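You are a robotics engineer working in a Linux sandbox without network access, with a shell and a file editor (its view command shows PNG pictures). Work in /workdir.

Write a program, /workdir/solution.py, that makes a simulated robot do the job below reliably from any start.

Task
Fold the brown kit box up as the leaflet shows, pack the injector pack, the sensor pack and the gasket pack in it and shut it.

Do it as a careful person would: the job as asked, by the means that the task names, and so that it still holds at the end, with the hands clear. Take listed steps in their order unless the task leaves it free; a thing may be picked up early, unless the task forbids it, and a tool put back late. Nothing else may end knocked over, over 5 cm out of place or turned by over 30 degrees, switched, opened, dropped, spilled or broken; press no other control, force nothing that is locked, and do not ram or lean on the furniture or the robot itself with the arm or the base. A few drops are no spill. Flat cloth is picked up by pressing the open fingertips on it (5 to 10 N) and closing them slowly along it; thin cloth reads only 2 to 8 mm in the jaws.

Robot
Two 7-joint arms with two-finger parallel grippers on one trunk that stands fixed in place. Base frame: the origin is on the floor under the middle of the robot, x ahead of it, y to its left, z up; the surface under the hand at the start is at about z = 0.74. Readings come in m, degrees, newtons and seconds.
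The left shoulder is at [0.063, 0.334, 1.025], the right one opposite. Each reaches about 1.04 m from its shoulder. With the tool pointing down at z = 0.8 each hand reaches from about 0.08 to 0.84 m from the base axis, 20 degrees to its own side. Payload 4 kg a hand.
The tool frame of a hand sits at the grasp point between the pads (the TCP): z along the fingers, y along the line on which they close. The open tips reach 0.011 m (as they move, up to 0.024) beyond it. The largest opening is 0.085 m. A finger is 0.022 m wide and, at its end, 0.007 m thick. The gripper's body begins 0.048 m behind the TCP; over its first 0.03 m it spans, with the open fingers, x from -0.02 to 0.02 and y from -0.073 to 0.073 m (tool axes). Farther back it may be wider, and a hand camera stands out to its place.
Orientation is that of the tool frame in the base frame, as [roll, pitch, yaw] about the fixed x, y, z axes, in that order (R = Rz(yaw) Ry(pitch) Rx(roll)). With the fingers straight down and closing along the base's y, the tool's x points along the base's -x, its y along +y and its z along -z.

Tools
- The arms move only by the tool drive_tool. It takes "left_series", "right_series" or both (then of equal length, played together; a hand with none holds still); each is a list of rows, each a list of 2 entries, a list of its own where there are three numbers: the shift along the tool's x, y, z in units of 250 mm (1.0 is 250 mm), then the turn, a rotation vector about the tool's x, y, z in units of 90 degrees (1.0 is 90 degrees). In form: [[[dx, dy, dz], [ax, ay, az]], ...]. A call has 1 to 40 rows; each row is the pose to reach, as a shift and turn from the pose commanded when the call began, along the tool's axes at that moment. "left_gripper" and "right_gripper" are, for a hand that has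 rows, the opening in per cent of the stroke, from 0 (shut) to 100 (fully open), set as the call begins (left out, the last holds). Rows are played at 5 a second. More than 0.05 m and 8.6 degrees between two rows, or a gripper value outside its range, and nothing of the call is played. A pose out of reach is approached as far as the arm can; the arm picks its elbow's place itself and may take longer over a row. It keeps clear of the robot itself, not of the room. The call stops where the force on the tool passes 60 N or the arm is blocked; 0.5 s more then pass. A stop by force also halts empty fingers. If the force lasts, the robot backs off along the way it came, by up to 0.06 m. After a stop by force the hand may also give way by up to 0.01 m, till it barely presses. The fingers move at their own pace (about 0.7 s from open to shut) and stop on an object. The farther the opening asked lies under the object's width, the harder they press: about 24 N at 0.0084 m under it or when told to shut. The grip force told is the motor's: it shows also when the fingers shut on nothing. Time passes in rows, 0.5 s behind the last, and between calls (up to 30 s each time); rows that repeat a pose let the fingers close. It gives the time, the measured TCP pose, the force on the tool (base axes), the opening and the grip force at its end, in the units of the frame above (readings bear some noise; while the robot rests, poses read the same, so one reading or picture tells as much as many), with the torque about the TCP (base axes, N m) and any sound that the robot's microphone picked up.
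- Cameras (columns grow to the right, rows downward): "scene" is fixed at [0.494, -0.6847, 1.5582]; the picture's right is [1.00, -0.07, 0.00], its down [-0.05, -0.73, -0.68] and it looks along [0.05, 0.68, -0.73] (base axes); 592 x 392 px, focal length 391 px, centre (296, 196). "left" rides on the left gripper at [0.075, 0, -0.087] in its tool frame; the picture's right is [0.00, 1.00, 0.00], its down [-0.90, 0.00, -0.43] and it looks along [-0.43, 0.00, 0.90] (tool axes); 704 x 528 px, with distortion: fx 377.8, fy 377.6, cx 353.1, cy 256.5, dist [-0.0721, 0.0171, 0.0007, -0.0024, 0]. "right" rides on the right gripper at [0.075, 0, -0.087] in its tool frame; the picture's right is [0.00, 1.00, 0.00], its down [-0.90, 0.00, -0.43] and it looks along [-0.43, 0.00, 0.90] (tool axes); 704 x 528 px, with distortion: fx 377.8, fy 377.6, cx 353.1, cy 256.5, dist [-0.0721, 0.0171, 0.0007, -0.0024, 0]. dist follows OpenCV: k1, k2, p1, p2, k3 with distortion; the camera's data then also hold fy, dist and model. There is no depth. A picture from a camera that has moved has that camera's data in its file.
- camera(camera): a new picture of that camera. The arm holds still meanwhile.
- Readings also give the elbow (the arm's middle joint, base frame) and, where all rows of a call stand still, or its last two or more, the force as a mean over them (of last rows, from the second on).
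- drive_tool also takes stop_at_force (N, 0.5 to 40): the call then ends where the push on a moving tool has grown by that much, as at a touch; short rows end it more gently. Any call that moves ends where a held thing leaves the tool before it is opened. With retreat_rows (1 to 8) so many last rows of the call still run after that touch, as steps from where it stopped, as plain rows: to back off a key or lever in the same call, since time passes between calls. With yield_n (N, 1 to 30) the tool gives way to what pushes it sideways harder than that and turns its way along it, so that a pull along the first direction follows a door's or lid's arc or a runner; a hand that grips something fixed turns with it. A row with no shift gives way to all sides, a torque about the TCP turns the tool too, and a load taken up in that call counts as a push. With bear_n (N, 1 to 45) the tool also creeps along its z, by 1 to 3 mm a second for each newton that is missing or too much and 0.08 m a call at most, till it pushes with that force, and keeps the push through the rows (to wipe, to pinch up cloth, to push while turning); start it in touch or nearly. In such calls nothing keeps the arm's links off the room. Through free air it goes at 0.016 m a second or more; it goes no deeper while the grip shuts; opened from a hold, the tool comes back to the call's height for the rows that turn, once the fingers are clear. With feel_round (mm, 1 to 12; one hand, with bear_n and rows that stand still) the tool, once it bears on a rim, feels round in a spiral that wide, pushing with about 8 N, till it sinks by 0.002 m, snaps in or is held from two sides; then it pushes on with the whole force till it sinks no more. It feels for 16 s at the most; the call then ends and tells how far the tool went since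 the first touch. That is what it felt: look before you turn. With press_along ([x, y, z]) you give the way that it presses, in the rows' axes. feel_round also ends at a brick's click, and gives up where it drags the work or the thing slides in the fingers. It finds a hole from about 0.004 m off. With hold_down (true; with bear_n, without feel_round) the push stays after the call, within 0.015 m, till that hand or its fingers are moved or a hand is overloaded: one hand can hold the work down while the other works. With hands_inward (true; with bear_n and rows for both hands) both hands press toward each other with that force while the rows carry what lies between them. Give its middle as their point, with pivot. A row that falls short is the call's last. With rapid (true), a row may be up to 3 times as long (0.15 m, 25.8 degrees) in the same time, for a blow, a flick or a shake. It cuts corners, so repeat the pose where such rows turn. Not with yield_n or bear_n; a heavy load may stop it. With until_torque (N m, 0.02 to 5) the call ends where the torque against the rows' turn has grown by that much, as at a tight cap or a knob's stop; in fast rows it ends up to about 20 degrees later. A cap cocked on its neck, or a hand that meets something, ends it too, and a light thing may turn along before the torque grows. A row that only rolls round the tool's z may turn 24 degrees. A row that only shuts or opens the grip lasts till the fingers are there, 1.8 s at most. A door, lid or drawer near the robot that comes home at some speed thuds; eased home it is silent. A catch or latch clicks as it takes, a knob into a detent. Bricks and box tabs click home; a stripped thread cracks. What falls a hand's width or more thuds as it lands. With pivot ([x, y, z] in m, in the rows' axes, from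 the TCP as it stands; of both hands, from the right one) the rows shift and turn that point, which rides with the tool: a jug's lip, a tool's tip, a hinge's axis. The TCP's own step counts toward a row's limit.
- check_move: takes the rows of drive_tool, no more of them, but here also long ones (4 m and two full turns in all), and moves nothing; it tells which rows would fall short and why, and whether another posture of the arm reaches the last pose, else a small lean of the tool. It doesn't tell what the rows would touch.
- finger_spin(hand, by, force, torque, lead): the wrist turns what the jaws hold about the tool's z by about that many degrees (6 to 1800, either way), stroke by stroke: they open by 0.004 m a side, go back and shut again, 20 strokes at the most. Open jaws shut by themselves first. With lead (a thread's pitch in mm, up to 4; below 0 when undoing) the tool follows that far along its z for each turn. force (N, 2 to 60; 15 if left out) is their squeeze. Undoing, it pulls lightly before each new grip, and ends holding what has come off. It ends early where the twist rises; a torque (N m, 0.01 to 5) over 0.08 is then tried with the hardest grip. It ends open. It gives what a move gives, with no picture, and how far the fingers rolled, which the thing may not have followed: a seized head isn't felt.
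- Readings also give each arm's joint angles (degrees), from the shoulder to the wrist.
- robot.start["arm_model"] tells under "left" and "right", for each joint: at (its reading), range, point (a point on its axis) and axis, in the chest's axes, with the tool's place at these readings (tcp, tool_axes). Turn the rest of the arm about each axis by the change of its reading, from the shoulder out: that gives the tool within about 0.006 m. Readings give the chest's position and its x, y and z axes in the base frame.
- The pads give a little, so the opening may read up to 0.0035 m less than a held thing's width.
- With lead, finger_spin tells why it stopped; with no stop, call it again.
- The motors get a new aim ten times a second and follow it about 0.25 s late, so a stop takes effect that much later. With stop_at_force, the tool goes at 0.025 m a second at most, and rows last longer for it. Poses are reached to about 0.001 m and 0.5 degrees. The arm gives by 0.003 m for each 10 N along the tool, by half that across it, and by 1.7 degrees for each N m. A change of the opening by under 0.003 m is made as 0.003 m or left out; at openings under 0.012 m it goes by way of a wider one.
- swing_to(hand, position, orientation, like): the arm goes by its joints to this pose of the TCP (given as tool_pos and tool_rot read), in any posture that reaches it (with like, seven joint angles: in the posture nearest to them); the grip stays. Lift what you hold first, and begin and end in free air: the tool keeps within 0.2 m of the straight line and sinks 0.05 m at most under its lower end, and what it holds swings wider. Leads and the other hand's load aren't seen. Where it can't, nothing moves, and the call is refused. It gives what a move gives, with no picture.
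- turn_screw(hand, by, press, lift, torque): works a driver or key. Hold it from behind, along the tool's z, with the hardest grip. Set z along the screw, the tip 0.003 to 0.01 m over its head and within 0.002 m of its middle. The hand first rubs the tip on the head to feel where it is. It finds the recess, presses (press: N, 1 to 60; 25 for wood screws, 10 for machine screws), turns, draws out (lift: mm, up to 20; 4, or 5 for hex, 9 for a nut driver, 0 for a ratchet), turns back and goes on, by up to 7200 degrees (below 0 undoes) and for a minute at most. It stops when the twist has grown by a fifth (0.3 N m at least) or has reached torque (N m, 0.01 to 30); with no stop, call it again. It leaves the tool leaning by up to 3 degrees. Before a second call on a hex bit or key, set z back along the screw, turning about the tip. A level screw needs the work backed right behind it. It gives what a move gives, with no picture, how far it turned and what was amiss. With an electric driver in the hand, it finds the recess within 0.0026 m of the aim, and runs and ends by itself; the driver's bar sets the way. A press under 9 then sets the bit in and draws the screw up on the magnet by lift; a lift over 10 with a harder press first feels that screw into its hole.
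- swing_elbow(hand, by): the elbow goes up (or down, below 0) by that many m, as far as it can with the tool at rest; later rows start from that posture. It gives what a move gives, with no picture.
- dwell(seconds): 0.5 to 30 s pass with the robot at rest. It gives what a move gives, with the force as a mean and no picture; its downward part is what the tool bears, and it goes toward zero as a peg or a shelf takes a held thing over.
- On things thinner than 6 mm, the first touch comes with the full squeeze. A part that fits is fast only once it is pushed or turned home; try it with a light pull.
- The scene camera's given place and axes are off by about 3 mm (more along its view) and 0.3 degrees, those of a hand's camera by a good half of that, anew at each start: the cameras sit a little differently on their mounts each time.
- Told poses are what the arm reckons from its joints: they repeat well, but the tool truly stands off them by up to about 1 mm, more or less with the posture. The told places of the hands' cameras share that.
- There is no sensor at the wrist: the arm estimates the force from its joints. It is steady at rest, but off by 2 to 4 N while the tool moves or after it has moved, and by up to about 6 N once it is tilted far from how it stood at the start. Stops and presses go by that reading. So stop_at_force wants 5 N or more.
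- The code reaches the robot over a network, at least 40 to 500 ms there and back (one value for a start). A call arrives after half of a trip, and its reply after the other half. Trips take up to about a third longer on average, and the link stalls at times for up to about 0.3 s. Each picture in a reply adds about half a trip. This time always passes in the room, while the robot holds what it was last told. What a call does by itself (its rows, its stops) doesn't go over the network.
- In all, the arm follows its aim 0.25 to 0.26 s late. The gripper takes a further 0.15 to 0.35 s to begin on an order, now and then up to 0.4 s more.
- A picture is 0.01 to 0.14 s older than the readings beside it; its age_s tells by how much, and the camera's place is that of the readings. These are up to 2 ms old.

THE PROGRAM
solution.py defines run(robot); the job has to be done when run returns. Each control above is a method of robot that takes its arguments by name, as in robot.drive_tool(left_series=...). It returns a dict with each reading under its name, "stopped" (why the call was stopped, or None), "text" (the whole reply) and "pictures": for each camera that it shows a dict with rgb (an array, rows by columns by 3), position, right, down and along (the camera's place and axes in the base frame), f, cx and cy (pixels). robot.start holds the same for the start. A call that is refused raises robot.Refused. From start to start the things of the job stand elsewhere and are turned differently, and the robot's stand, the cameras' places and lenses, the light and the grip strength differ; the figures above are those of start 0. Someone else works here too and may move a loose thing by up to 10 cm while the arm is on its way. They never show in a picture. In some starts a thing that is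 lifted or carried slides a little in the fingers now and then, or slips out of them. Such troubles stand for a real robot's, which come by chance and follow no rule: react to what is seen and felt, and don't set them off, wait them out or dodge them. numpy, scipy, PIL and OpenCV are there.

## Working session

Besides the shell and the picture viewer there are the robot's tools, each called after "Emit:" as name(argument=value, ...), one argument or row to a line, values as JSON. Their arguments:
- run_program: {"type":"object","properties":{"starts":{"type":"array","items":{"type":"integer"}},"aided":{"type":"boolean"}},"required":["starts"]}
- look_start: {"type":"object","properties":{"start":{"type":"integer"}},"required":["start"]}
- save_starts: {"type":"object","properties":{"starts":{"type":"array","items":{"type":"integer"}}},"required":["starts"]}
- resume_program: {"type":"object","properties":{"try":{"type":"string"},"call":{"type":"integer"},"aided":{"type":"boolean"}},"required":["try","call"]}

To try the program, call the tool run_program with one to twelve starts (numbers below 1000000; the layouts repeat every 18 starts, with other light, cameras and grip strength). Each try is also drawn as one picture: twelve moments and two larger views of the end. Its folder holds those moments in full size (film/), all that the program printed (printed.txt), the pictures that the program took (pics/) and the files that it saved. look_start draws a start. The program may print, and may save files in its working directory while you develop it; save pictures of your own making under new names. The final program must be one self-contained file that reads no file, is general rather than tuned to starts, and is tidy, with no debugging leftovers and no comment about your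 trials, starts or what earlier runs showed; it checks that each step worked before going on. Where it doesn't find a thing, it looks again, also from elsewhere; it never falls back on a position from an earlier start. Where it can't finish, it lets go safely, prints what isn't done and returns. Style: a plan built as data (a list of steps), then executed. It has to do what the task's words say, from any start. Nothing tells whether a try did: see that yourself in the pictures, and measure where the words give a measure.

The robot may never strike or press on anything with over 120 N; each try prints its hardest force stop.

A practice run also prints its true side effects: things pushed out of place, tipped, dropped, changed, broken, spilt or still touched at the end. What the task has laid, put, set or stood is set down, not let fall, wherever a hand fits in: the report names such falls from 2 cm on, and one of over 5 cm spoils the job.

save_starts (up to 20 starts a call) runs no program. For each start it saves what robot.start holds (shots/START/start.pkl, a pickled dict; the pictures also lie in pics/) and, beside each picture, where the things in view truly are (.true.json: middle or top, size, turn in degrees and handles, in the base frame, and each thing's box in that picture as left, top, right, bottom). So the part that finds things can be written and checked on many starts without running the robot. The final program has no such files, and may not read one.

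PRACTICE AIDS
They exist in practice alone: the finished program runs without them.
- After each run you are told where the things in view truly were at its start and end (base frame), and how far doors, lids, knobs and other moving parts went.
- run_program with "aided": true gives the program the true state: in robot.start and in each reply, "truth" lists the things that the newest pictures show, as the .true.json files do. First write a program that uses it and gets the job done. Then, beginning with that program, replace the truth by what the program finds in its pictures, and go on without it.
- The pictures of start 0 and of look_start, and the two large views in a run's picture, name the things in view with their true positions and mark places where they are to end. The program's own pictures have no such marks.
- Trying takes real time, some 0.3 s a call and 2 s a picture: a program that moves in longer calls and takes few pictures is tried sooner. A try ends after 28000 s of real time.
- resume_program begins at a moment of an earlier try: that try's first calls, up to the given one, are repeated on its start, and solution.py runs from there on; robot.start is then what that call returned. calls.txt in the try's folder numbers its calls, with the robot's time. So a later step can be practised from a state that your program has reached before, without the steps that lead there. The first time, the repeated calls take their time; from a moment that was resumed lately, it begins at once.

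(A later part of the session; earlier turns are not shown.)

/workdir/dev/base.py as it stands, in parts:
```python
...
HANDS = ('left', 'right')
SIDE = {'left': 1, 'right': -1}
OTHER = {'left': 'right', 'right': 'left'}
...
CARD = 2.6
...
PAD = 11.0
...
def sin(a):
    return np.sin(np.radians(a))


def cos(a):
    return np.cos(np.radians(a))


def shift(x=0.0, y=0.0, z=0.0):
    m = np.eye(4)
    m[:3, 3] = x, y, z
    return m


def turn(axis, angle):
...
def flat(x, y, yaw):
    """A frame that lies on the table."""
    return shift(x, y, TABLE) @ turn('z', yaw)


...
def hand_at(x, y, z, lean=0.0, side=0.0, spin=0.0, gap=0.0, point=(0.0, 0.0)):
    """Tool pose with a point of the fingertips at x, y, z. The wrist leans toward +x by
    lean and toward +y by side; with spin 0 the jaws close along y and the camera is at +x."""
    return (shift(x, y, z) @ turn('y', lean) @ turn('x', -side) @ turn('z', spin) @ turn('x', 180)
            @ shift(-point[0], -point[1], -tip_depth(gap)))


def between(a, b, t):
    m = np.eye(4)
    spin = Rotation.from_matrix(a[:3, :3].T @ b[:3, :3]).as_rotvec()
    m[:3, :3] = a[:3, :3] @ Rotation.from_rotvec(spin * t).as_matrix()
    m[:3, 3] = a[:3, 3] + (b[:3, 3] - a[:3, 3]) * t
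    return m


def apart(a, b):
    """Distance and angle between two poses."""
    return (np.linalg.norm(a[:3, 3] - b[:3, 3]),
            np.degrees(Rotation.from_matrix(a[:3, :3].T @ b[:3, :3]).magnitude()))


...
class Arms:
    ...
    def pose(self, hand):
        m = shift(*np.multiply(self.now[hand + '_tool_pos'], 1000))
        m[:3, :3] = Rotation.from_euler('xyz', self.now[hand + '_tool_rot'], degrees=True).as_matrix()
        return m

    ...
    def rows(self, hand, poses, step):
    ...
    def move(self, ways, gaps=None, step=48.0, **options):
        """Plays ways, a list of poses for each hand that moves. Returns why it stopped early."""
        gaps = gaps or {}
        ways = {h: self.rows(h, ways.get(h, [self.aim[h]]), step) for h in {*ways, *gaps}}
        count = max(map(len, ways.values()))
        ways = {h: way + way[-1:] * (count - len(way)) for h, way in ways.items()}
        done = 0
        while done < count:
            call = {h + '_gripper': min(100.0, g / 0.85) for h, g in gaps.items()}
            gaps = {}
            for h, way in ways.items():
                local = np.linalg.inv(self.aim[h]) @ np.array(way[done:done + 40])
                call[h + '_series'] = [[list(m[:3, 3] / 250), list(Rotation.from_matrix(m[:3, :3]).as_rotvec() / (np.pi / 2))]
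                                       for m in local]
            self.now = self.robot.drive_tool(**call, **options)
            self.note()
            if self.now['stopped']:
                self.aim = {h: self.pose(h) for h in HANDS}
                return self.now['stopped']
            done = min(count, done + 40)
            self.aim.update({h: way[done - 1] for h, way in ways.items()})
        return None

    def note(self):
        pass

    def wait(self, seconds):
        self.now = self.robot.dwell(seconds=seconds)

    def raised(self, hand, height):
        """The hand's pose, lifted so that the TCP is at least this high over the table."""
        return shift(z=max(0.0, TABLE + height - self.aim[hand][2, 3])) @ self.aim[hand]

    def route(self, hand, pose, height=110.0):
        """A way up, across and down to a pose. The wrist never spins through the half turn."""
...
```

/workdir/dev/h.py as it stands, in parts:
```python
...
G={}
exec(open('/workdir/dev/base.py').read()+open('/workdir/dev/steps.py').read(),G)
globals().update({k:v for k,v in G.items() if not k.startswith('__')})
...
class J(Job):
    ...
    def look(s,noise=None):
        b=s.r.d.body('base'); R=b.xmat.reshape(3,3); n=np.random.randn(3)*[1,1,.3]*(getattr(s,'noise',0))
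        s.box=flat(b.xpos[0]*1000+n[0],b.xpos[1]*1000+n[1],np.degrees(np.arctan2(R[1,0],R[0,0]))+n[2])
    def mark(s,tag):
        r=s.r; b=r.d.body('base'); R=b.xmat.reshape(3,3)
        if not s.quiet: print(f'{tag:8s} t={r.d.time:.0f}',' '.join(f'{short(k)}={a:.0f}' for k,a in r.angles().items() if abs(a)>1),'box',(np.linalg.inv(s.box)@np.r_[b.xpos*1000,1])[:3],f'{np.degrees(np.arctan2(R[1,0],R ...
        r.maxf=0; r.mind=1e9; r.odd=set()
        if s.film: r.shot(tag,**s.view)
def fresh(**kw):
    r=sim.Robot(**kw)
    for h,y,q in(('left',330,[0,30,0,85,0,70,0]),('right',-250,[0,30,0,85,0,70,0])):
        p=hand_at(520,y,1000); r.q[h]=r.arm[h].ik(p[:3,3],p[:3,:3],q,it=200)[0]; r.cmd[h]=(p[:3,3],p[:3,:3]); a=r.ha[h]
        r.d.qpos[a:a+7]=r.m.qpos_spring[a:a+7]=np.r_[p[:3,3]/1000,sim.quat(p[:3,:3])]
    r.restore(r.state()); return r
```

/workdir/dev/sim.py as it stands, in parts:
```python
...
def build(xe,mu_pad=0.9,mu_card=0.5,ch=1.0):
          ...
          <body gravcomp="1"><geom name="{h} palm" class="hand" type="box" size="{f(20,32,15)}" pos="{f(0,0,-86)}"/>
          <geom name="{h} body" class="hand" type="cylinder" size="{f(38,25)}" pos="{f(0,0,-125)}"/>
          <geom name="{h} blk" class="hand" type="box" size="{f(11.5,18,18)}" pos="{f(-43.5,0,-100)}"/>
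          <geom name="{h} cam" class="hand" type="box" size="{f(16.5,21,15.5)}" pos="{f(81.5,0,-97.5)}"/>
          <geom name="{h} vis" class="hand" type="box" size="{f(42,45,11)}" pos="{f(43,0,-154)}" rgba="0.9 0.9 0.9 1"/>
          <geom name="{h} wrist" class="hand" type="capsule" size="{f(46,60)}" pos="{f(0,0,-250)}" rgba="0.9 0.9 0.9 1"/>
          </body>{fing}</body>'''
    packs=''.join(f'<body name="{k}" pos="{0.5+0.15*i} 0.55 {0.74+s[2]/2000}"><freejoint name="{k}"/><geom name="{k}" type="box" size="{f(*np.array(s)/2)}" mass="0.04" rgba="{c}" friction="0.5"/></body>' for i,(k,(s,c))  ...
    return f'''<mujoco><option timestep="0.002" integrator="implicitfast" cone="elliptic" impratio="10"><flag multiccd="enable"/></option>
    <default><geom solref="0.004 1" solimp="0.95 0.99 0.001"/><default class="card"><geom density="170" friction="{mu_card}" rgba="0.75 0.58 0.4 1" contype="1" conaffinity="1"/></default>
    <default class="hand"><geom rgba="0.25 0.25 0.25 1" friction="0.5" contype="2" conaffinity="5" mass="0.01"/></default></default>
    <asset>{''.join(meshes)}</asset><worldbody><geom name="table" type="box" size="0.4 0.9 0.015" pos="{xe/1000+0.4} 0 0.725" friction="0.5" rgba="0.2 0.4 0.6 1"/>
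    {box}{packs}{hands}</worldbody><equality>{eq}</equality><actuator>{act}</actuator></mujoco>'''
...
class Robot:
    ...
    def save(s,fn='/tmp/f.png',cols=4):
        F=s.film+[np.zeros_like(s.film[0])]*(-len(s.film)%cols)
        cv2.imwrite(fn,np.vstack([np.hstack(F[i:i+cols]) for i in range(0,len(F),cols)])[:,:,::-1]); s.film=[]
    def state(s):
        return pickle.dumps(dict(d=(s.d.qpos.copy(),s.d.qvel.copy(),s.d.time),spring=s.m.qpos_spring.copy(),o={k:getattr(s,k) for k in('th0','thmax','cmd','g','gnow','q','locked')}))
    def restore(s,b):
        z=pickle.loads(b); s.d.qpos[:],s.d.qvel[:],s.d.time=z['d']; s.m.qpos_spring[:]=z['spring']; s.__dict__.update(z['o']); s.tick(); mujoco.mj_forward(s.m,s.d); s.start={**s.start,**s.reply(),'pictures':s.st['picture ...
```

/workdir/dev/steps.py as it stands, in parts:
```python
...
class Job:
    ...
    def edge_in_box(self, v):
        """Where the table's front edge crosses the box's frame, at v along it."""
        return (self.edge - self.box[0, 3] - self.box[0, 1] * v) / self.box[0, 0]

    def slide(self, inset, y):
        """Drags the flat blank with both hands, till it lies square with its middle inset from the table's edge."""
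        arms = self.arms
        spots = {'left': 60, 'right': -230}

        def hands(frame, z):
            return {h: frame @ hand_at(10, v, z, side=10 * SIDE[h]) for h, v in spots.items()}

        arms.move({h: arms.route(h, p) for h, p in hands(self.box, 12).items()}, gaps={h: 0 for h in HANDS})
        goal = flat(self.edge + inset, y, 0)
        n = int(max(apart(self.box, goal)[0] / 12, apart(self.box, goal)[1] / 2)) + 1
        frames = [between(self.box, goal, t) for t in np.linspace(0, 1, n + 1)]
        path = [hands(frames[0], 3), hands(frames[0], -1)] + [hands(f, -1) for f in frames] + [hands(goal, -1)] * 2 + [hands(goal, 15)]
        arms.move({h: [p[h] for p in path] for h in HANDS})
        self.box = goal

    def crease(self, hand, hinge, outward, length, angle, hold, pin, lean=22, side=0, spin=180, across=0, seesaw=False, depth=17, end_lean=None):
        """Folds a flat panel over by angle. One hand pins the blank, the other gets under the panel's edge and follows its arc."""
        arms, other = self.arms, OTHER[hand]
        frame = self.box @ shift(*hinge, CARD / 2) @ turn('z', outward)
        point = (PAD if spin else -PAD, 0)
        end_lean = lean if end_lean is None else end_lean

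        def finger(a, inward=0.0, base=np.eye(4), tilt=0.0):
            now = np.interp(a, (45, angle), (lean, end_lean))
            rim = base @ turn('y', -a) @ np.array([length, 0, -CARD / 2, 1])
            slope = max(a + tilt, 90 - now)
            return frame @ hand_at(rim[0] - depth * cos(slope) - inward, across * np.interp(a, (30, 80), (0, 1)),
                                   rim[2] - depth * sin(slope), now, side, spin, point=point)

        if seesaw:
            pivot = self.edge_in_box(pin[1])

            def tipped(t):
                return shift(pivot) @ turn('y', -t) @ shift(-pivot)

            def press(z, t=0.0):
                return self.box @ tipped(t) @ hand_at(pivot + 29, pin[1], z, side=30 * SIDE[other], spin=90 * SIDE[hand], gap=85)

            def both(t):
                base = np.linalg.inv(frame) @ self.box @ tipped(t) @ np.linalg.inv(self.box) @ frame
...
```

```bash
cd /workdir; sed -i 's/cone="elliptic" impratio="10"/cone="elliptic" impratio="10" noslip_iterations="2"/' dev/sim.py
python3 - <<'E'
s=open('/workdir/dev/steps.py').read()
a=s.index("    def slide"); 
s=s[:a]+'''    def slide(self, inset, y):
        """Drags the flat blank with both hands, till it lies square with its middle inset from the table's edge."""
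        arms = self.arms
        spots = {'left': 60, 'right': -230}

        def hands(frame, z):
            return {h: frame @ hand_at(10, v, z, side=10 * SIDE[h]) for h, v in spots.items()}

        arms.move({h: arms.route(h, p) for h, p in hands(self.box, 12).items()}, gaps={h: 0 for h in HANDS})
        goal = flat(self.edge + inset, y, 0)
        n = int(max(apart(self.box, goal)[0] / 15, apart(self.box, goal)[1] / 2.5)) + 1
        frames = [between(self.box, goal, t) for t in np.linspace(0, 1, n + 1)]
        path = [hands(frames[0], 3), hands(frames[0], 0.5)] + [hands(f, 0.5) for f in frames] + [hands(goal, 0.5)] * 2
        for h, v in spots.items():
            way = (frames[-1] - frames[-2]) @ [10, v, 0, 1]
            path[-1] = path[-2] = {**path[-1], h: shift(*(7 * way[:3] / (np.linalg.norm(way) + 1e-6))) @ path[-1][h]}
        path += [hands(goal, 4), hands(goal, 20)]
        arms.move({h: [p[h] for p in path] for h in HANDS})
        self.box = goal

    def crease(self, hand, hinge, outward, length, angle, hold, pin, lean=(22, 22), side=0, spin=180, across=0, seesaw=False, depth=(17, 11), press=9):
        """Folds a flat panel over by angle. One hand pins the blank, the other gets under the panel's edge and follows its arc."""
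        arms, other = self.arms, OTHER[hand]
        frame = self.box @ shift(*hinge, CARD / 2) @ turn('z', outward)
        point = (PAD if spin else -PAD, 0)

        def finger(a, inward=0.0, base=np.eye(4), tilt=0.0):
            now, deep = np.interp(a, (45, angle), lean), np.interp(a, (60, 110), depth)
            rim = base @ turn('y', -a) @ np.array([length, 0, -CARD / 2, 1])
            slope = max(a + tilt, 90 - now)
            return frame @ hand_at(rim[0] - deep * cos(slope) - inward, across * np.interp(a, (25, 70), (0, 1)),
                                   rim[2] - deep * sin(slope), now, side, spin, point=point)

        if seesaw:
            pivot = self.edge_in_box(pin[1])

            def tipped(t):
                return shift(pivot) @ turn('y', -t) @ shift(-pivot)

            def hold_down(z, t=0.0):
                return self.box @ tipped(t) @ hand_at(pivot + 30, pin[1], z, side=30 * SIDE[other], spin=90 * SIDE[hand], gap=85)

            def both(t):
                base = np.linalg.inv(frame) @ self.box @ tipped(t) @ np.linalg.inv(self.box) @ frame
                rise = (hinge[0] + length - pivot) * sin(10) - (hinge[0] - pivot) * sin(t)
                return np.degrees(np.arcsin(rise / length)) - t, base

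            arms.move({other: arms.route(other, hold_down(18)) + [hold_down(8), hold_down(2)] + [hold_down(-2, t) for t in (0, 3.3, 6.7, 10)],
                       hand: arms.route(hand, finger(0, -22, both(10)[1], 10))}, gaps={other: 85, hand: 0})
            tilts = np.linspace(10, 0, 8)
            path = [finger(0, -8, both(10)[1], 10)] + [finger(both(t)[0], 2, both(t)[1], t) for t in [10, *tilts]]
            arms.move({hand: path, other: [hold_down(-4, 10)] * 2 + [hold_down(-4, t) for t in tilts]})
            first = both(0)[0]
            path = []
        else:
            def hold_down(z):
                return self.box @ hand_at(*pin[:2], z + CARD + 7 * abs(sin(pin[3])), *pin[2:])

            arms.move({other: arms.route(other, hold_down(12)) + [hold_down(2), hold_down(-press / 2), hold_down(-press)],
                       hand: arms.route(hand, finger(0, -25))}, gaps={other: 0, hand: 0})
            first = 0
            path = [finger(0, -8), finger(0, 0)]
        self.mark('set')
        sweep = np.linspace(first, angle, int((angle - first) / min(9, 900 / length)) + 2)
        arms.move({hand: path + [finger(a, np.interp(a, (30, 70), (2.5, 0))) for a in sweep]})
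        self.mark('folded')
        if hold:
            arms.wait(hold)
        back = np.linspace(angle, 0.55 * angle - 15, 6)
        away = frame[:3, :3] @ [12, 0, 25]
        way = [finger(a) for a in back[1:]] + [shift(*away) @ finger(back[-1])]
        arms.move({hand: way + [shift(z=50) @ way[-1]], other: [arms.aim[other]] * 7 + [shift(z=20) @ arms.aim[other], arms.raised(other, 110)]})
        self.mark('left')

    def ears(self, ends, angle=150, rest=88, hold=2, side=80):
        """Turns two diagonal ears in. Each hand grips one, so that they hold the box between them."""
        arms = self.arms

        def grip(hand, a, up=34):
            far, front = ends[hand], SIDE[hand]
            return (self.box @ shift(101.5 * far, 83.5 * front, CARD / 2) @ turn('y', (90 - side) * far) @ turn('z', a * far * front)
                    @ hand_at(0, 36 * front, up, spin=-90 * far * front))

        arms.move({h: arms.route(h, grip(h, 0, 70)) + [grip(h, 0)] for h in HANDS}, gaps={h: 32 for h in HANDS})
        self.mark('over')
        arms.move({}, gaps={h: 0 for h in HANDS})
        arms.move({h: [grip(h, a) for a in np.linspace(0, angle, 20)] for h in HANDS})
        self.mark('folded')
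        arms.wait(hold)
        arms.move({h: [grip(h, a) for a in np.linspace(angle, rest, 9)] for h in HANDS})
        arms.move({h: [grip(h, rest)] * 3 + [grip(h, rest, 90)] for h in HANDS}, gaps={h: 22 for h in HANDS})
        self.mark('left')

    def roll(self):
        """Rolls the inner wall over the ears: one finger backs the front wall, the other pushes the inner wall down."""
        arms = self.arms

        def hold_down(z):
            return self.box @ hand_at(10, -45, z + CARD + 3.5, side=-30)

        def jaws(v, z, lean, gap):
            """Pose by the outer finger's tip."""
            return self.box @ hand_at(0, v, z, side=lean, gap=gap, point=(0, -gap / 2))

        arms.move({'right': arms.route('right', hold_down(12)) + [hold_down(2), hold_down(-4), hold_down(-8)],
                   'left': arms.route('left', jaws(150, 50, 55, 50), 150)}, gaps={'left': 50, 'right': 0})
        self.mark('set')
        for way in ([(125, 28, 55), (110, 30, 55)], [(98, 36, 52), (87, 42, 48)], [(87, 38, 35), (87, 33, 20)], [(87, 28, 8), (87, 24, 0)]):
            arms.move({'left': [jaws(*w, 50) for w in way]}, step=8)
            self.mark('roll')
        for gap in (40, 30, 20, 12, 0):
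            arms.move({'left': [jaws(87.5, 24, 0, max(gap, 8))] * 2}, gaps={'left': gap})
            self.mark('squeeze')
        arms.move({'left': [jaws(95, 24, 0, 25)] * 3 + [jaws(95, 100, 0, 25)]}, gaps={'left': 25})
        arms.move({h: [arms.raised(h, 120)] for h in HANDS})
        self.mark('left')
'''
open('/workdir/dev/steps.py','w').write(s)
s=open('/workdir/dev/base.py').read()
s=s.replace('''            if self.now['stopped']:
                self.aim = {h: self.pose(h) for h in HANDS}
                return self.now['stopped']
''','''            if self.now['stopped']:
                self.aim = {h: self.pose(h) for h in HANDS}
                if 'held thing' not in self.now['stopped']:
                    return self.now['stopped']
                done = min(count - 1, done + int(re.search(r'row (\\d+)', self.now['text']).group(1)))
                ways = {h: way[:done] + self.rows(h, way[done:], step) for h, way in ways.items()}
                count = max(map(len, ways.values()))
                ways = {h: way + way[-1:] * (count - len(way)) for h, way in ways.items()}
                continue
''')
open('/workdir/dev/base.py','w').write(s)
E
cat > /tmp/t.py <<'E'
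exec(open('/workdir/dev/h.py').read())
r=fresh(x=569,y=60,yaw=-15,xe=410); j=J(r)
j.slide(120,120); j.mark('slid'); j.look()
j.crease('right',(-101.5,-30),180,53,140,5,(-20,45,10,30),side=20); j.look()
j.crease('right',(-96.5,-225),180,45.8,170,2,(10,-175,10,30),side=0,lean=(22,8),depth=(17,8)); j.look()
j.slide(55,120); j.mark('slid'); j.look()
j.crease('left',(101.5,35),0,53,140,5,(0,-45),side=30,spin=0,seesaw=True); j.look()
j.crease('right',(96.5,-245),0,45.8,170,2,(0,-180),side=-30,spin=0,seesaw=True,lean=(22,8),depth=(17,8)); j.look()
open('/tmp/s1.pkl','wb').write(r.state())
j.film=True; j.view=dict(eye=(-420,-620,380),at=(0,-240,30))
j.crease('right',(j.edge_in_box(-340)-20,-303),-90,47,170,2,(10,-215,0,30),lean=(40,8),depth=(12,8),across=60); j.look()
j.view=dict(eye=(-520,420,480),at=(0,0,50))
j.ears({'left':-1,'right':1}); j.look()
j.ears({'left':1,'right':-1}); j.look()
open('/tmp/s2.pkl','wb').write(r.state())
j.view=dict(eye=(-520,320,250),at=(0,110,50))
j.crease('left',(j.edge_in_box(200)-24,142.7),90,54.5,125,3,(0,107,0,-25),lean=(40,25),depth=(12,11),across=-40,press=13); j.look()
j.crease('left',(j.edge_in_box(140)-24,86.5),90,55,90,2,(10,-30,0,-25),lean=(50,40),depth=(12,11),across=-40); j.look()
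open('/tmp/s3.pkl','wb').write(r.state())
r.save()
E
python3 /tmp/t.py
```

```text
slid     t=6  box [5.  0.3 1.3] -1.6 F [0. 0. 0.] [0. 0. 0.] max 21 d 175 
set      t=9  box [ 0.  -0.   1.3] -0.0 F [-0.1  0.1 19.3] [0. 0. 0.] max 19 d 135 
folded   t=13 RS=134 box [ 1.  -0.4  1.3] 0.3 F [ 0.9 -0.2 19.3] [-7.7 -0.2  1.7] max 8 d 84 
left     t=21 RS=77 box [ 1.4 -0.3  1.3] 0.4 F [0. 0. 0.] [0. 0. 0.] max 19 d 92 
set      t=23 RS=77 box [0.  0.  1.4] -0.0 F [-0.2  0.1 18.5] [0. 0. 0.] max 18 d 116 
folded   t=28 RS=77 RLW=164 box [-0.3 -0.7  1.3] 0.4 F [ 0.6 -0.1 19.4] [-1.5  1.5  7.2] max 10 d 25 
left     t=33 RS=77 RLW=90 box [-0.5 -0.9  1.3] 0.4 F [0. 0. 0.] [0. 0. 0.] max 22 d 38 
slid     t=38 RS=76 RLW=90 box [-2.   0.1  1.3] 0.0 F [0. 0. 0.] [0. 0. 0.] max 23 d 77 
set      t=46 LS=38 RS=76 RLW=90 box [-1.4  0.1  1.2] 0.3 F [6.3 0.9 2.2] [-1.   0.2 22. ] max 25 d 138 
folded   t=49 LS=135 RS=76 RLW=90 box [-2.1  0.1  1.2] 0.4 F [5.7 0.5 3.7] [-1.6 -0.  22. ] max 7 d 101 
left     t=56 LS=77 RS=76 RLW=90 box [-2.4 -0.   1.3] 0.5 F [0. 0. 0.] [0. 0. 0.] max 22 d 104 
set      t=64 LS=77 RS=76 LLW=46 RLW=90 box [0.3 0.1 1.3] -0.3 F [-1.8  0.3 26.2] [3.8 0.4 1.4] max 25 d 16 
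folded   t=67 LS=76 RS=76 LLW=166 RLW=90 box [ 3.4 -1.   1.3] -1.7 F [-2.3 -0.5 21.8] [0.9 1.5 7.9] max 11 d 69 
left     t=72 LS=76 RS=76 LLW=92 RLW=90 box [ 4.7 -1.3  1.4] -2.0 F [0. 0. 0.] [0. 0. 0.] max 33 d 74 
set      t=76 LS=76 RS=76 LLW=92 RLW=90 box [ 0.  -0.   1.3] -0.0 F [ 0.   0.1 16.1] [0. 0. 0.] max 17 d 54 
folded   t=81 LS=75 RS=75 LF=162 LLW=92 RLW=90 box [-0.9  1.5  1.3] 0.8 F [ 0.7  1.2 16.9] [-2.3 -2.5  8.6] max 10 d -3 
left     t=86 LS=75 RS=75 LF=90 LLW=92 RLW=90 box [-0.3  2.2  1.4] 0.9 F [0. 0. 0.] [0. 0. 0.] max 21 d 13 
over     t=89 LS=75 RS=75 LF=90 LLW=92 RLW=90 box [ 0.  -0.   1.3] -0.0 F [0. 0. 0.] [0. 0. 0.] max 0 d 45 
folded   t=95 LS=80 RS=80 RFE=150 LBE=149 LF=85 LLW=87 RLW=86 box [-0.1  1.2  1.3] -0.2 F [-4.5  4.7  2.5] [ 3.5 -5.1  2.9] max 26 d 84 
left     t=101 LS=77 RS=77 RFE=83 LBE=82 LF=84 LLW=87 RLW=85 box [-2.7 -0.1  1.4] -0.7 F [0. 0. 0.] [0. 0. 0.] max 28 d 84 
over     t=104 LS=77 RS=77 RFE=83 LBE=82 LF=84 LLW=87 RLW=85 box [0.  0.  1.3] -0.0 F [0. 0. 0.] [0. 0. 0.] max 0 d 77 
folded   t=110 LS=80 RS=80 LFE=148 RFE=74 LBE=74 RBE=149 LF=84 LLW=86 RLW=85 box [-0.3 -0.2  1.3] 0.2 F [3.  8.3 5. ] [-0.9 -5.5  1.6] max 38 d 84 
left     t=116 LS=77 RS=77 LFE=82 RFE=74 LBE=74 RBE=82 LF=83 LLW=86 RLW=84 box [ 1.6 -0.1  1.3] 0.8 F [0. 0. 0.] [0. 0. 0.] max 24 d 84 
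set      t=119 LS=77 RS=77 LFE=82 RFE=74 LBE=74 RBE=82 LF=83 LLW=86 RLW=84 box [-0.   0.   1.3] -0.0 F [0. 0. 0.] [-0.1 -0.2 24.3] max 25 d -26 
folded   t=123 LS=77 RS=77 LFE=82 RFE=74 LBE=74 RBE=82 WT=102 IW=15 LF=83 LLW=86 RLW=84 box [-0.8 -1.3  1.3] -2.7 F [-2.5  5.3  5.5] [ 2.9 -2.3 24.6] max 38 d 7 
left     t=129 LS=77 RS=77 LFE=82 RFE=74 LBE=74 RBE=82 WT=56 LF=83 LLW=86 RLW=84 box [-0.6 -1.3  1.3] -2.7 F [0. 0. 0.] [0. 0. 0.] max 26 d 20 
set      t=131 LS=77 RS=77 LFE=82 RFE=74 LBE=74 RBE=82 WT=51 LF=83 LLW=86 RLW=84 box [  5.2 -22.3   1.2] 1.1 F [-0.   0.   3.9] [-0.  -0.1 16.7] max 17 d 68 {'left foll b~table'}
folded   t=135 LS=77 RS=77 LFE=82 RFE=74 LBE=74 RBE=82 FW=39 WT=88 IW=8 LF=83 LLW=86 RLW=84 box [  7.  -22.9   1.2] 0.3 F [-4.6  7.8  6.9] [ 1.1 -1.3 16.5] max 26 d 108 {'left foll b~table'}
left     t=139 LS=77 RS=77 LFE=82 RFE=74 LBE=74 RBE=82 FW=18 WT=57 LF=83 LLW=86 RLW=84 box [  7.8 -23.1   1.3] 0.2 F [0. 0. 0.] [0. 0. 0.] max 17 d 116 
```

View /tmp/f.png

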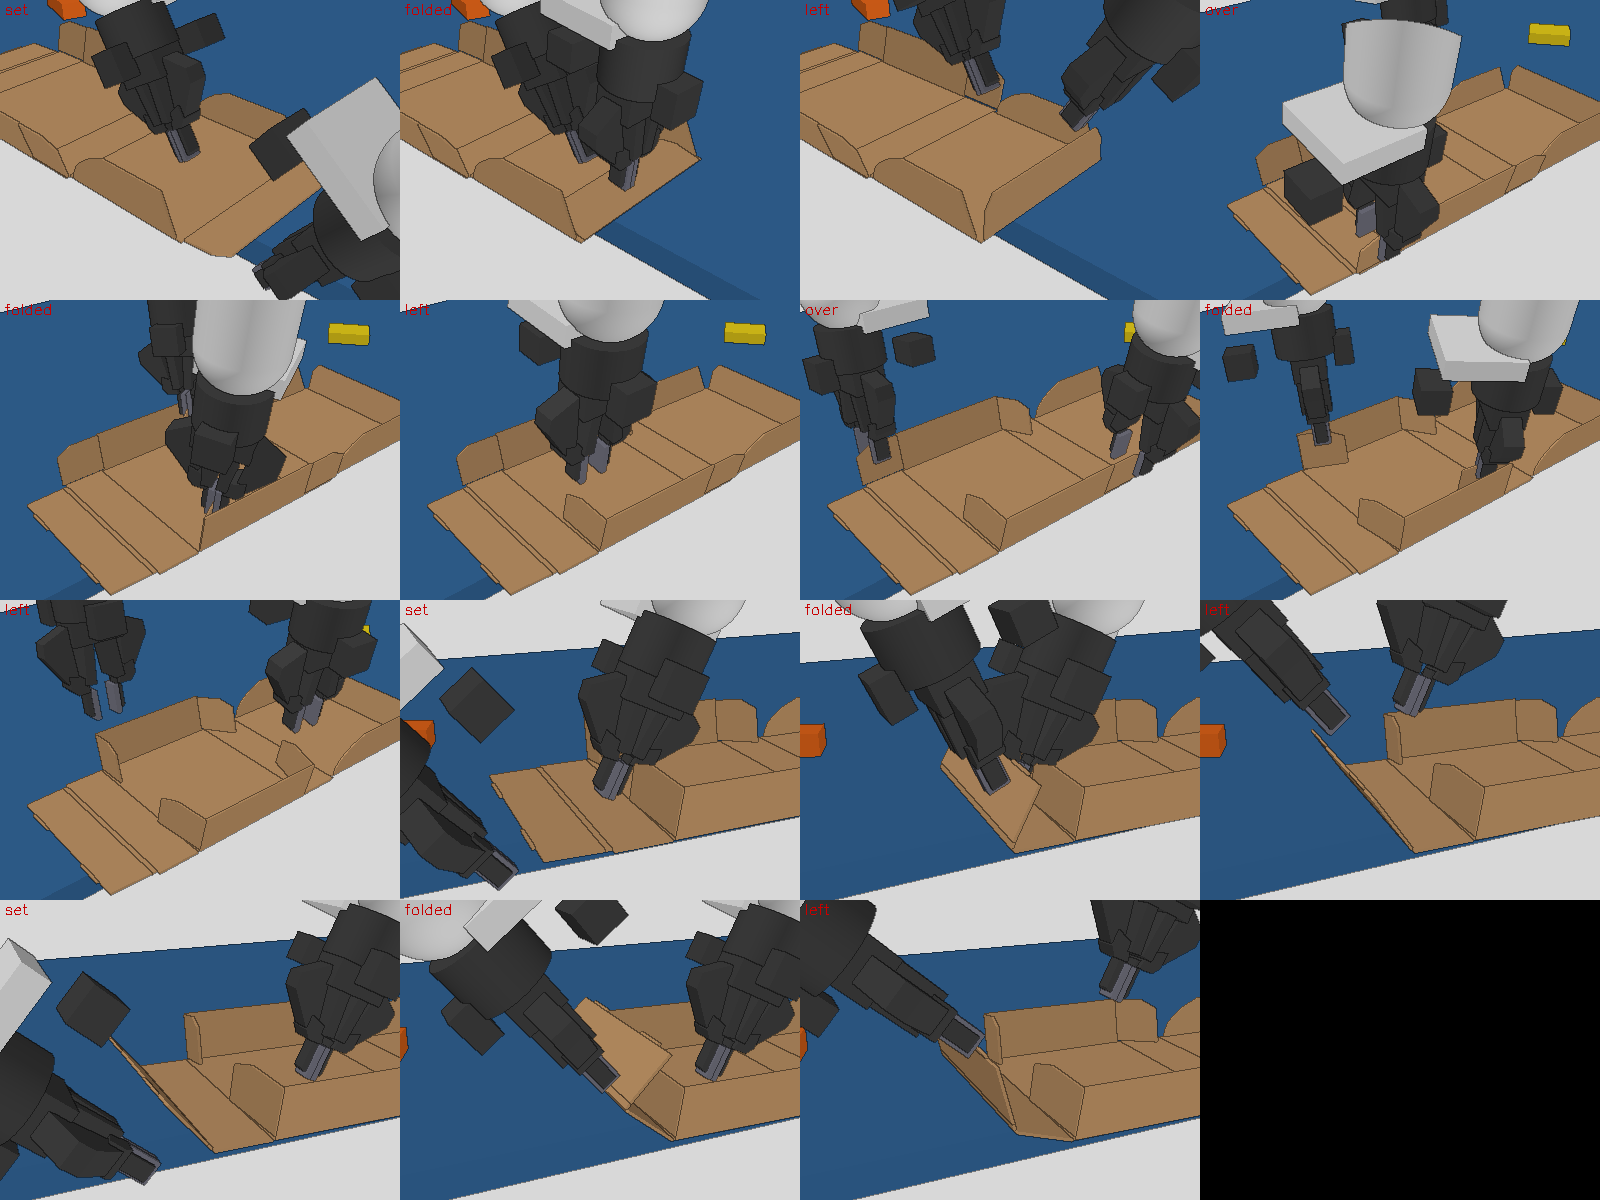

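```bash
cd /workdir; python3 - <<'E'
s=open('/workdir/dev/steps.py').read()
s=s.replace("point = (PAD if spin else -PAD, 0)","point = (-PAD * cos(spin), -9 * sin(spin))")
s=s.replace('''                return self.box @ hand_at(*pin[:2], z + CARD + 7 * abs(sin(pin[3])), *pin[2:])''','''                return self.pin(pin, z)''')
s=s.replace('''    def slide(''','''    def pin(self, spot, height):
        """The shut hand with its lowest edge this high over the flat card. spot: u, v, lean, side, spin."""
        pose = hand_at(*spot[:2], CARD + height, *spot[2:])
        return self.box @ shift(z=abs(pose[2, 0]) * PAD + abs(pose[2, 1]) * 6.5) @ pose

    def slide(''')
a=s.index("    def roll")
s=s[:a]+'''    def roll(self, gap=50, reach=38):
        """Raises the front wall and rolls the inner wall over the ears. One finger pushes the inner wall, the other backs the front wall."""
        arms = self.arms
        spot = (10, -45, 0, -30, 0)

        def jaws(front, inner, lean, out=0.0):
            """The inner finger's tip on the inner wall, at these angles of the two walls."""
            v = 86.5 + 55 * cos(front) + (reach * cos(front + inner) + (4 + out) * sin(front + inner))
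            z = 1.3 + 55 * sin(front) + (reach * sin(front + inner) - (4 + out) * cos(front + inner))
            return self.box @ hand_at(0, v, z, side=lean, gap=gap, point=(0, gap / 2))

        def backed(z, lean, opening):
            """The outer finger's tip on the upright front wall."""
            return self.box @ hand_at(0, 86.5, z, side=lean, gap=opening, point=(0, -opening / 2))

        arms.move({'right': arms.route('right', self.pin(spot, 12)) + [self.pin(spot, z) for z in (2, -4, -9)],
                   'left': arms.route('left', shift(z=10) @ jaws(0, 55, 25, 12))}, gaps={'left': gap, 'right': 0})
        self.mark('set')
        arms.move({'left': [jaws(0, a, 25) for a in (55, 65, 75, 85)]})
        self.mark('bent')
        for aa in ((8, 16, 24, 32, 40), (48, 56, 64, 72, 80)):
            arms.move({'left': [jaws(a, 85, np.interp(a, (0, 60), (25, 37))) for a in aa]})
            self.mark('raise')
        for way in ([(29, 36), (28, 28), (27, 20)], [(26, 13), (24, 6), (22, 0)]):
            arms.move({'left': [backed(*w, gap) for w in way]})
            self.mark('roll')
        for opening in (38, 26, 14, 0):
            arms.move({'left': [backed(24, 0, max(opening, 8))] * 2}, gaps={'left': opening})
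            self.mark('squeeze')
        arms.move({'left': [backed(24, 0, 8)] * 3 + [backed(100, 0, 8)]}, gaps={'left': 25})
        arms.move({h: [arms.raised(h, 120)] for h in HANDS})
        self.mark('left')
'''
open('/workdir/dev/steps.py','w').write(s)
E
cat > /tmp/t.py <<'E'
exec(open('/workdir/dev/h.py').read())
r=fresh(xe=410); r.restore(open('/tmp/s1.pkl','rb').read()); j=J(r)
j.view=dict(eye=(-420,-620,380),at=(0,-240,30))
j.crease('right',(j.edge_in_box(-340)-19,-303),-90,47,172,2,(10,-200,0,30),lean=(40,15),depth=(14,8),across=60,spin=90); j.look()
j.view=dict(eye=(-520,420,480),at=(0,0,50))
j.ears({'left':-1,'right':1}); j.look()
j.ears({'left':1,'right':-1}); j.look()
open('/tmp/s2.pkl','wb').write(r.state())
j.film=True;j.view=dict(eye=(-520,220,200),at=(0,110,50),fov=30)
j.crease('left',(j.edge_in_box(200)-22,142.7),90,54.5,135,3,(0,105,0,-30,-90),lean=(40,30),depth=(14,11),across=-50,press=13,spin=-90); j.look()
open('/tmp/s3.pkl','wb').write(r.state())
j.roll()
r.save()
E
python3 /tmp/t.py
```

```text
set      t=76 LS=76 RS=76 LLW=92 RLW=90 box [ 0.  -0.   1.3] -0.0 F [ 0.   0.1 16.7] [0. 0. 0.] max 17 d 77 
folded   t=81 LS=74 RS=74 LF=164 LLW=92 RLW=90 box [1.1 2.1 1.3] -0.1 F [ 0.4  1.2 18.6] [-2.8  4.7 12.2] max 10 d 4 
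left     t=86 LS=73 RS=74 LF=91 LLW=91 RLW=90 box [1.4 2.8 1.4] -0.2 F [0. 0. 0.] [0. 0. 0.] max 20 d 16 
over     t=89 LS=73 RS=74 LF=91 LLW=91 RLW=90 box [-0.   0.   1.4] -0.0 F [0. 0. 0.] [0. 0. 0.] max 0 d 91 
folded   t=95 LS=80 RS=80 RFE=149 LBE=148 LF=85 LLW=87 RLW=86 box [-0.2  0.9  1.3] -0.3 F [1.  5.7 2.8] [ 0.7 -7.2  3.4] max 30 d 84 
left     t=101 LS=77 RS=77 RFE=83 LBE=82 LF=85 LLW=87 RLW=85 box [-5.  -0.1  1.4] -0.7 F [0. 0. 0.] [0. 0. 0.] max 35 d 84 
over     t=104 LS=77 RS=77 RFE=83 LBE=82 LF=85 LLW=87 RLW=85 box [-0.   0.   1.4] 0.0 F [0. 0. 0.] [0. 0. 0.] max 0 d 77 
folded   t=110 LS=80 RS=80 LFE=149 RFE=74 LBE=74 RBE=148 LF=84 LLW=86 RLW=85 box [-0.   0.5  1.3] 0.3 F [4.9 6.  1.9] [-5.  -5.6  2.5] max 33 d 84 
left     t=116 LS=77 RS=77 LFE=83 RFE=74 LBE=73 RBE=82 LF=84 LLW=86 RLW=85 box [ 4.5 -0.1  1.3] 0.7 F [0. 0. 0.] [0. 0. 0.] max 34 d 84 
set      t=120 LS=77 RS=77 LFE=83 RFE=74 LBE=73 RBE=82 LF=84 LLW=86 RLW=85 box [-0.  -0.   1.2] -0.0 F [0. 0. 0.] [-0.1 -0.4 25.4] max 26 d 108 
folded   t=124 LS=77 RS=77 LFE=83 RFE=74 LBE=73 RBE=82 WT=94 IW=40 LF=84 LLW=86 RLW=85 box [-0.3 -0.6  1.2] -1.8 F [-1.3  0.8  5.2] [ 2.1 -1.2 25.3] max 13 d 21 
left     t=130 LS=77 RS=77 LFE=83 RFE=74 LBE=73 RBE=82 WT=50 IW=20 LF=84 LLW=86 RLW=85 box [-0.7 -0.6  1.3] -1.7 F [0. 0. 0.] [0. 0. 0.] max 29 d 33 
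set      t=134 LS=77 RS=77 LFE=83 RFE=74 LBE=73 RBE=82 WT=50 IW=20 LF=84 LLW=86 RLW=85 box [-0.   0.   1.3] 0.0 F [0. 0. 0.] [-0.  -0.2 16.7] max 17 d 77 
bent     t=135 LS=77 RS=77 LFE=83 RFE=74 LBE=73 RBE=82 FW=6 WT=60 IW=26 LF=84 LLW=86 RLW=85 box [-0.  -0.   1.2] 0.0 F [ 0.2  1.9 -0.2] [ 0.  -0.2 16.6] max 2 d 162 
raise    t=137 LS=77 RS=77 LFE=83 RFE=74 LBE=73 RBE=82 WT=53 IW=22 LF=84 LLW=86 RLW=85 box [-0.  -0.1  1.2] 0.0 F [-0.3  1.6  0.7] [-0.  -0.2 17.2] max 3 d 142 
raise    t=138 LS=77 RS=77 LFE=83 RFE=80 LBE=73 RBE=82 FW=9 WT=89 IW=49 LF=84 LLW=86 RLW=85 box [-0.  -0.2  1.2] 0.0 F [-0.   5.5  1.4] [-0.  -0.4 17.3] max 6 d 98 
roll     t=140 LS=77 RS=77 LFE=86 RFE=86 LBE=73 RBE=82 FW=5 WT=95 IW=62 LF=84 LLW=86 RLW=85 box [-0.  -0.4  1.2] 0.0 F [0.3 4.9 2.8] [-0.  -0.6 16.6] max 7 d 50 
roll     t=141 LS=77 RS=77 LFE=86 RFE=86 LBE=73 RBE=82 FW=3 WT=95 IW=67 LF=84 LLW=86 RLW=85 box [-0.  -0.6  1.2] 0.0 F [0.3 3.6 3.1] [-0.  -0.6 16.6] max 5 d 13 
squeeze  t=142 LS=76 RS=76 LFE=84 RFE=84 LBE=73 RBE=82 WT=92 IW=69 LF=84 LLW=86 RLW=85 box [-0.  -0.5  1.2] 0.0 F [ 0.1 -0.4  3.4] [-0.  -0.5 16.7] max 5 d 19 
squeeze  t=143 LS=76 RS=76 LFE=82 RFE=83 LBE=73 RBE=82 WT=54 IW=35 LF=84 LLW=86 RLW=85 box [-0.  -0.5  1.3] 0.0 F [0. 0. 0.] [-0.  -0.4 16.6] max 4 d 25 
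squeeze  t=144 LS=76 RS=76 LFE=82 RFE=83 LBE=73 RBE=82 WT=54 IW=35 LF=84 LLW=86 RLW=85 box [-0.  -0.5  1.3] 0.0 F [0. 0. 0.] [-0.  -0.4 17.2] max 0 d 31 
squeeze  t=145 LS=76 RS=76 LFE=82 RFE=83 LBE=73 RBE=82 WT=54 IW=35 LF=84 LLW=86 RLW=85 box [-0.  -0.5  1.3] 0.0 F [0. 0. 0.] [ 0.  -0.4 16.6] max 0 d 34 
left     t=148 LS=76 RS=76 LFE=82 RFE=83 LBE=73 RBE=82 WT=54 IW=35 LF=84 LLW=86 RLW=85 box [-0.  -0.4  1.3] 0.0 F [0. 0. 0.] [0. 0. 0.] max 3 d 34 
```

View /tmp/f.png

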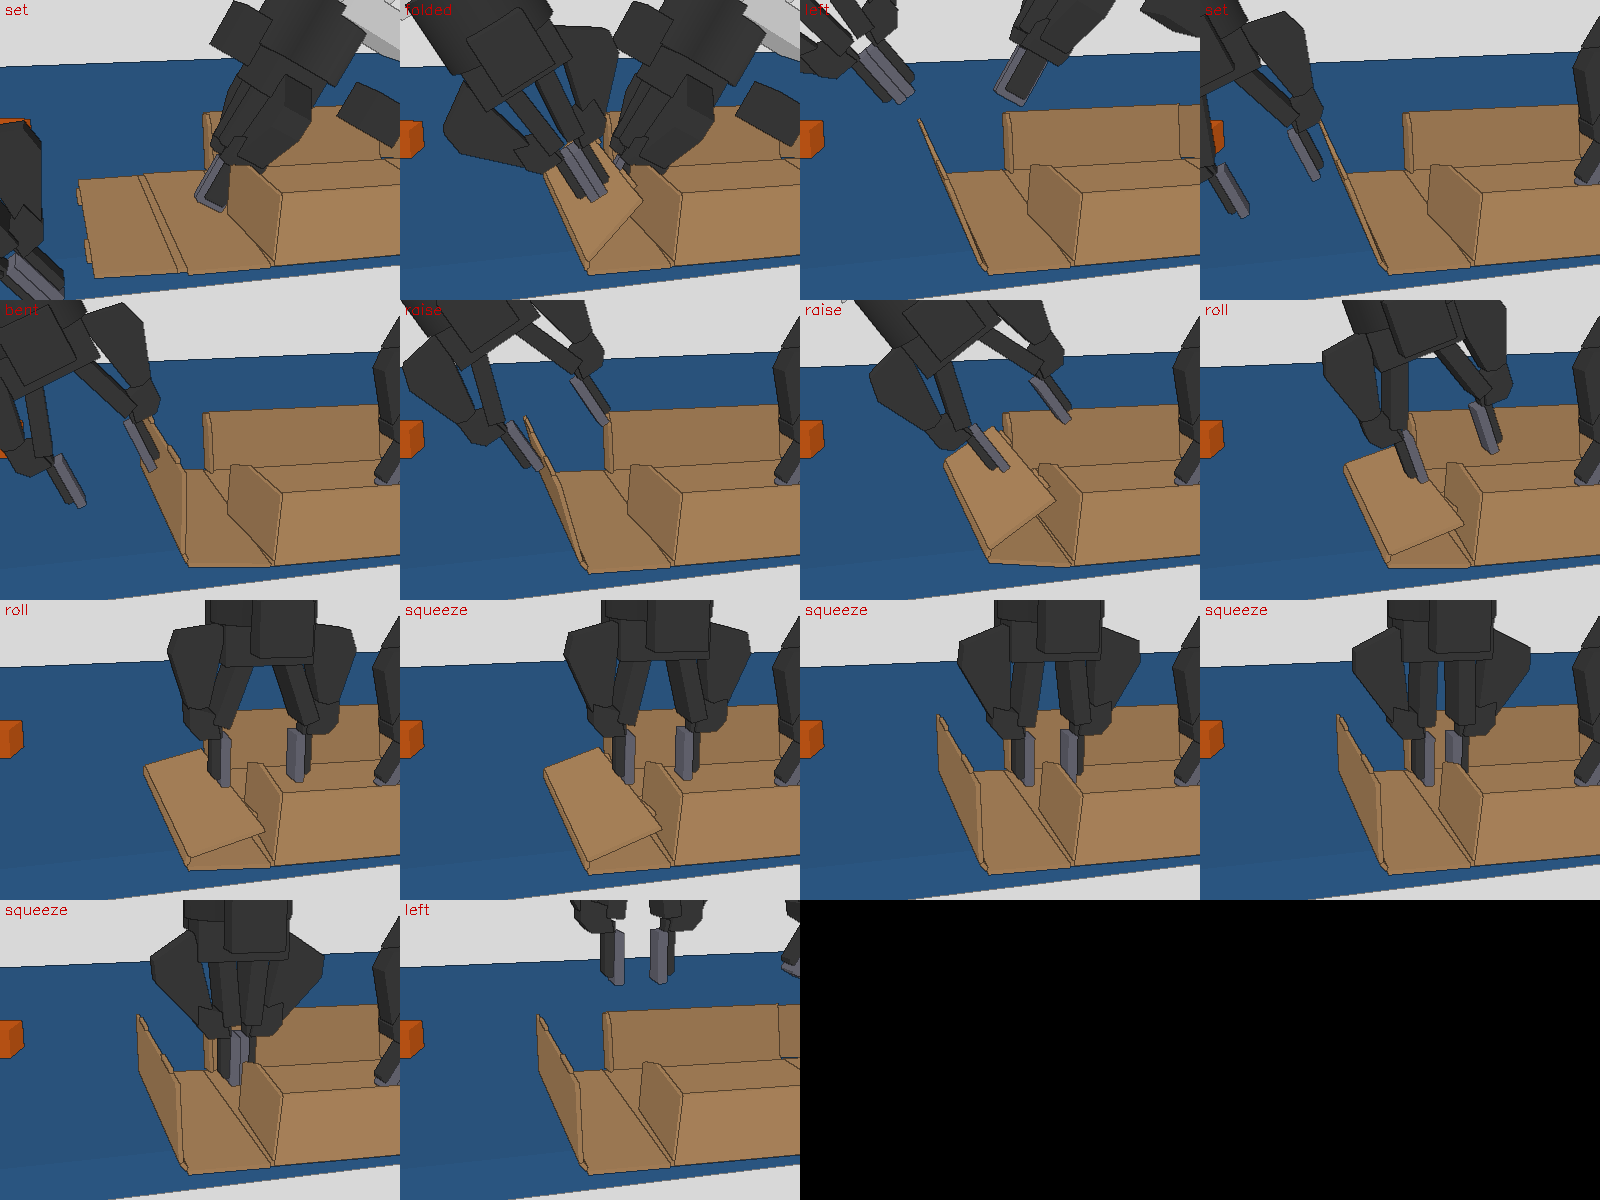

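```bash
cd /workdir; python3 - <<'E'
s=open('/workdir/dev/steps.py').read()
s=s.replace("depth=(17, 11), press=9)","depth=(17, 11), press=9, clear=25)").replace("hand: arms.route(hand, finger(0, -25))}","hand: arms.route(hand, finger(0, -clear))}")
a=s.index("        arms.move({'right': arms.route('right', self.pin(spot, 12))"); b=s.index("        for way in ([(29")
s=s[:a]+'''        arms.move({'right': arms.route('right', self.pin(spot, 12)) + [self.pin(spot, z) for z in (2, -4, -9)],
                   'left': arms.route('left', jaws(40, 65, 40, 10), 140)}, gaps={'left': gap, 'right': 0})
        self.mark('set')
        for aa in ((40, 48, 56, 64), (72, 80, 86)):
            arms.move({'left': [jaws(a, np.interp(a, (40, 86), (70, 85)), 40) for a in aa]})
            self.mark('raise')
'''+s[b:]
s=s.replace("spot = (10, -45, 0, -30, 0)","spot = (10, -55, 0, -30, -90)")
open('/workdir/dev/steps.py','w').write(s)
E
cat > /tmp/t.py <<'E'
exec(open('/workdir/dev/h.py').read())
r=fresh(xe=410); r.restore(open('/tmp/s3.pkl','rb').read()); j=J(r)
j.film=True;j.view=dict(eye=(-560,160,140),at=(0,90,50),fov=30)
j.crease('left',(j.edge_in_box(140)-24,86.5),90,56,95,2,(10,-30,0,-30,-90),lean=(40,40),depth=(14,11),across=-50,clear=55); j.look()
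open('/tmp/s4.pkl','wb').write(r.state())
j.roll()
open('/tmp/s5.pkl','wb').write(r.state())
r.save()
E
python3 /tmp/t.py
```

```text
set      t=133 LS=77 RS=77 LFE=83 RFE=74 LBE=73 RBE=82 WT=50 IW=20 LF=84 LLW=86 RLW=85 box [ 0.  -0.   1.3] -0.0 F [0. 0. 0.] [ 0.  -0.1 16.4] max 17 d 77 
folded   t=137 LS=76 RS=72 LFE=97 RFE=101 LBE=73 RBE=82 FW=87 WT=45 IW=18 LF=84 LLW=86 RLW=85 box [ 2.  -0.8  1.3] -1.0 F [-3.1  7.4 -2.3] [ 1.3 -1.6 16.7] max 9 d 123 
left     t=141 LS=76 RS=72 LFE=83 RFE=83 LBE=73 RBE=82 FW=46 WT=44 IW=18 LF=84 LLW=86 RLW=85 box [ 2.4 -0.9  1.3] -1.1 F [0. 0. 0.] [0. 0. 0.] max 17 d 131 
set      t=145 LS=76 RS=72 LFE=83 RFE=83 LBE=73 RBE=82 FW=46 WT=44 IW=18 LF=84 LLW=86 RLW=85 box [ 0.  -0.   1.2] -0.0 F [0. 0. 0.] [-0.  -0.1 17.4] max 18 d 181 
raise    t=146 LS=76 RS=72 LFE=83 RFE=83 LBE=73 RBE=82 FW=67 WT=51 IW=18 LF=84 LLW=86 RLW=85 box [-0.  -0.1  1.2] 0.0 F [-0.4  1.5  0.2] [-0.  -0.1 17.5] max 2 d 153 
raise    t=147 LS=76 RS=74 LFE=104 RFE=108 LBE=73 RBE=82 FW=87 WT=53 IW=21 LF=84 LLW=86 RLW=85 box [-0.  -0.1  1.2] 0.0 F [0.2 2.4 5.3] [-0.  -0.3 16.7] max 6 d 121 
roll     t=149 LS=80 RS=79 LFE=116 RFE=123 LBE=73 RBE=82 FW=95 WT=46 IW=35 LF=84 LLW=86 RLW=85 box [-0.  -0.2  1.1] 0.0 F [ 0.8  9.9 29.9] [-0.  -0.7 16.5] max 32 d 98 
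   ! force at row 3
roll     t=150 LS=79 RS=79 LFE=114 RFE=121 LBE=73 RBE=82 FW=94 WT=43 IW=39 LF=84 LLW=86 RLW=85 box [-0.  -0.4  1.3] 0.0 F [0.1 1.8 8.5] [-0.  -0.1  0.5] max 61 d 66 
   ! force at row 1
squeeze  t=151 LS=80 RS=79 LFE=115 RFE=122 LBE=74 RBE=82 FW=94 WT=43 IW=40 LF=84 LLW=86 RLW=85 box [-0.  -0.3  1.3] 0.0 F [0.1 0.9 9.7] [-0.  -0.   0.2] max 70 d 71 
   ! force at row 1
squeeze  t=152 LS=80 RS=79 LFE=113 RFE=121 LBE=74 RBE=82 FW=92 WT=46 IW=39 LF=85 LLW=86 RLW=85 box [-0.  -0.   1.3] 0.0 F [0.1 1.1 6.7] [-0.  -0.   0.1] max 65 d 77 
   ! force at row 1
squeeze  t=152 LS=88 RS=88 LFE=89 RFE=89 LBE=74 RBE=82 FW=76 WT=80 IW=25 LF=85 LLW=86 RLW=85 box [-0.  -0.   1.3] 0.0 F [0.1 1.1 5.3] [0. 0. 0.] max 66 d 83 
   ! force at row 1
squeeze  t=153 LS=87 RS=87 LFE=88 RFE=88 LBE=74 RBE=82 FW=78 WT=79 IW=23 LF=85 LLW=86 RLW=85 box [-0.  -0.   1.3] 0.0 F [0.1 0.9 5.5] [0. 0. 0.] max 66 d 86 
   ! force at row 2
left     t=155 LS=77 RS=77 LFE=82 RFE=83 LBE=73 RBE=82 FW=52 WT=53 IW=23 LF=85 LLW=86 RLW=85 box [ -0.  -18.6   1.3] 0.0 F [0. 0. 0.] [0. 0. 0.] max 65 d 74 
```

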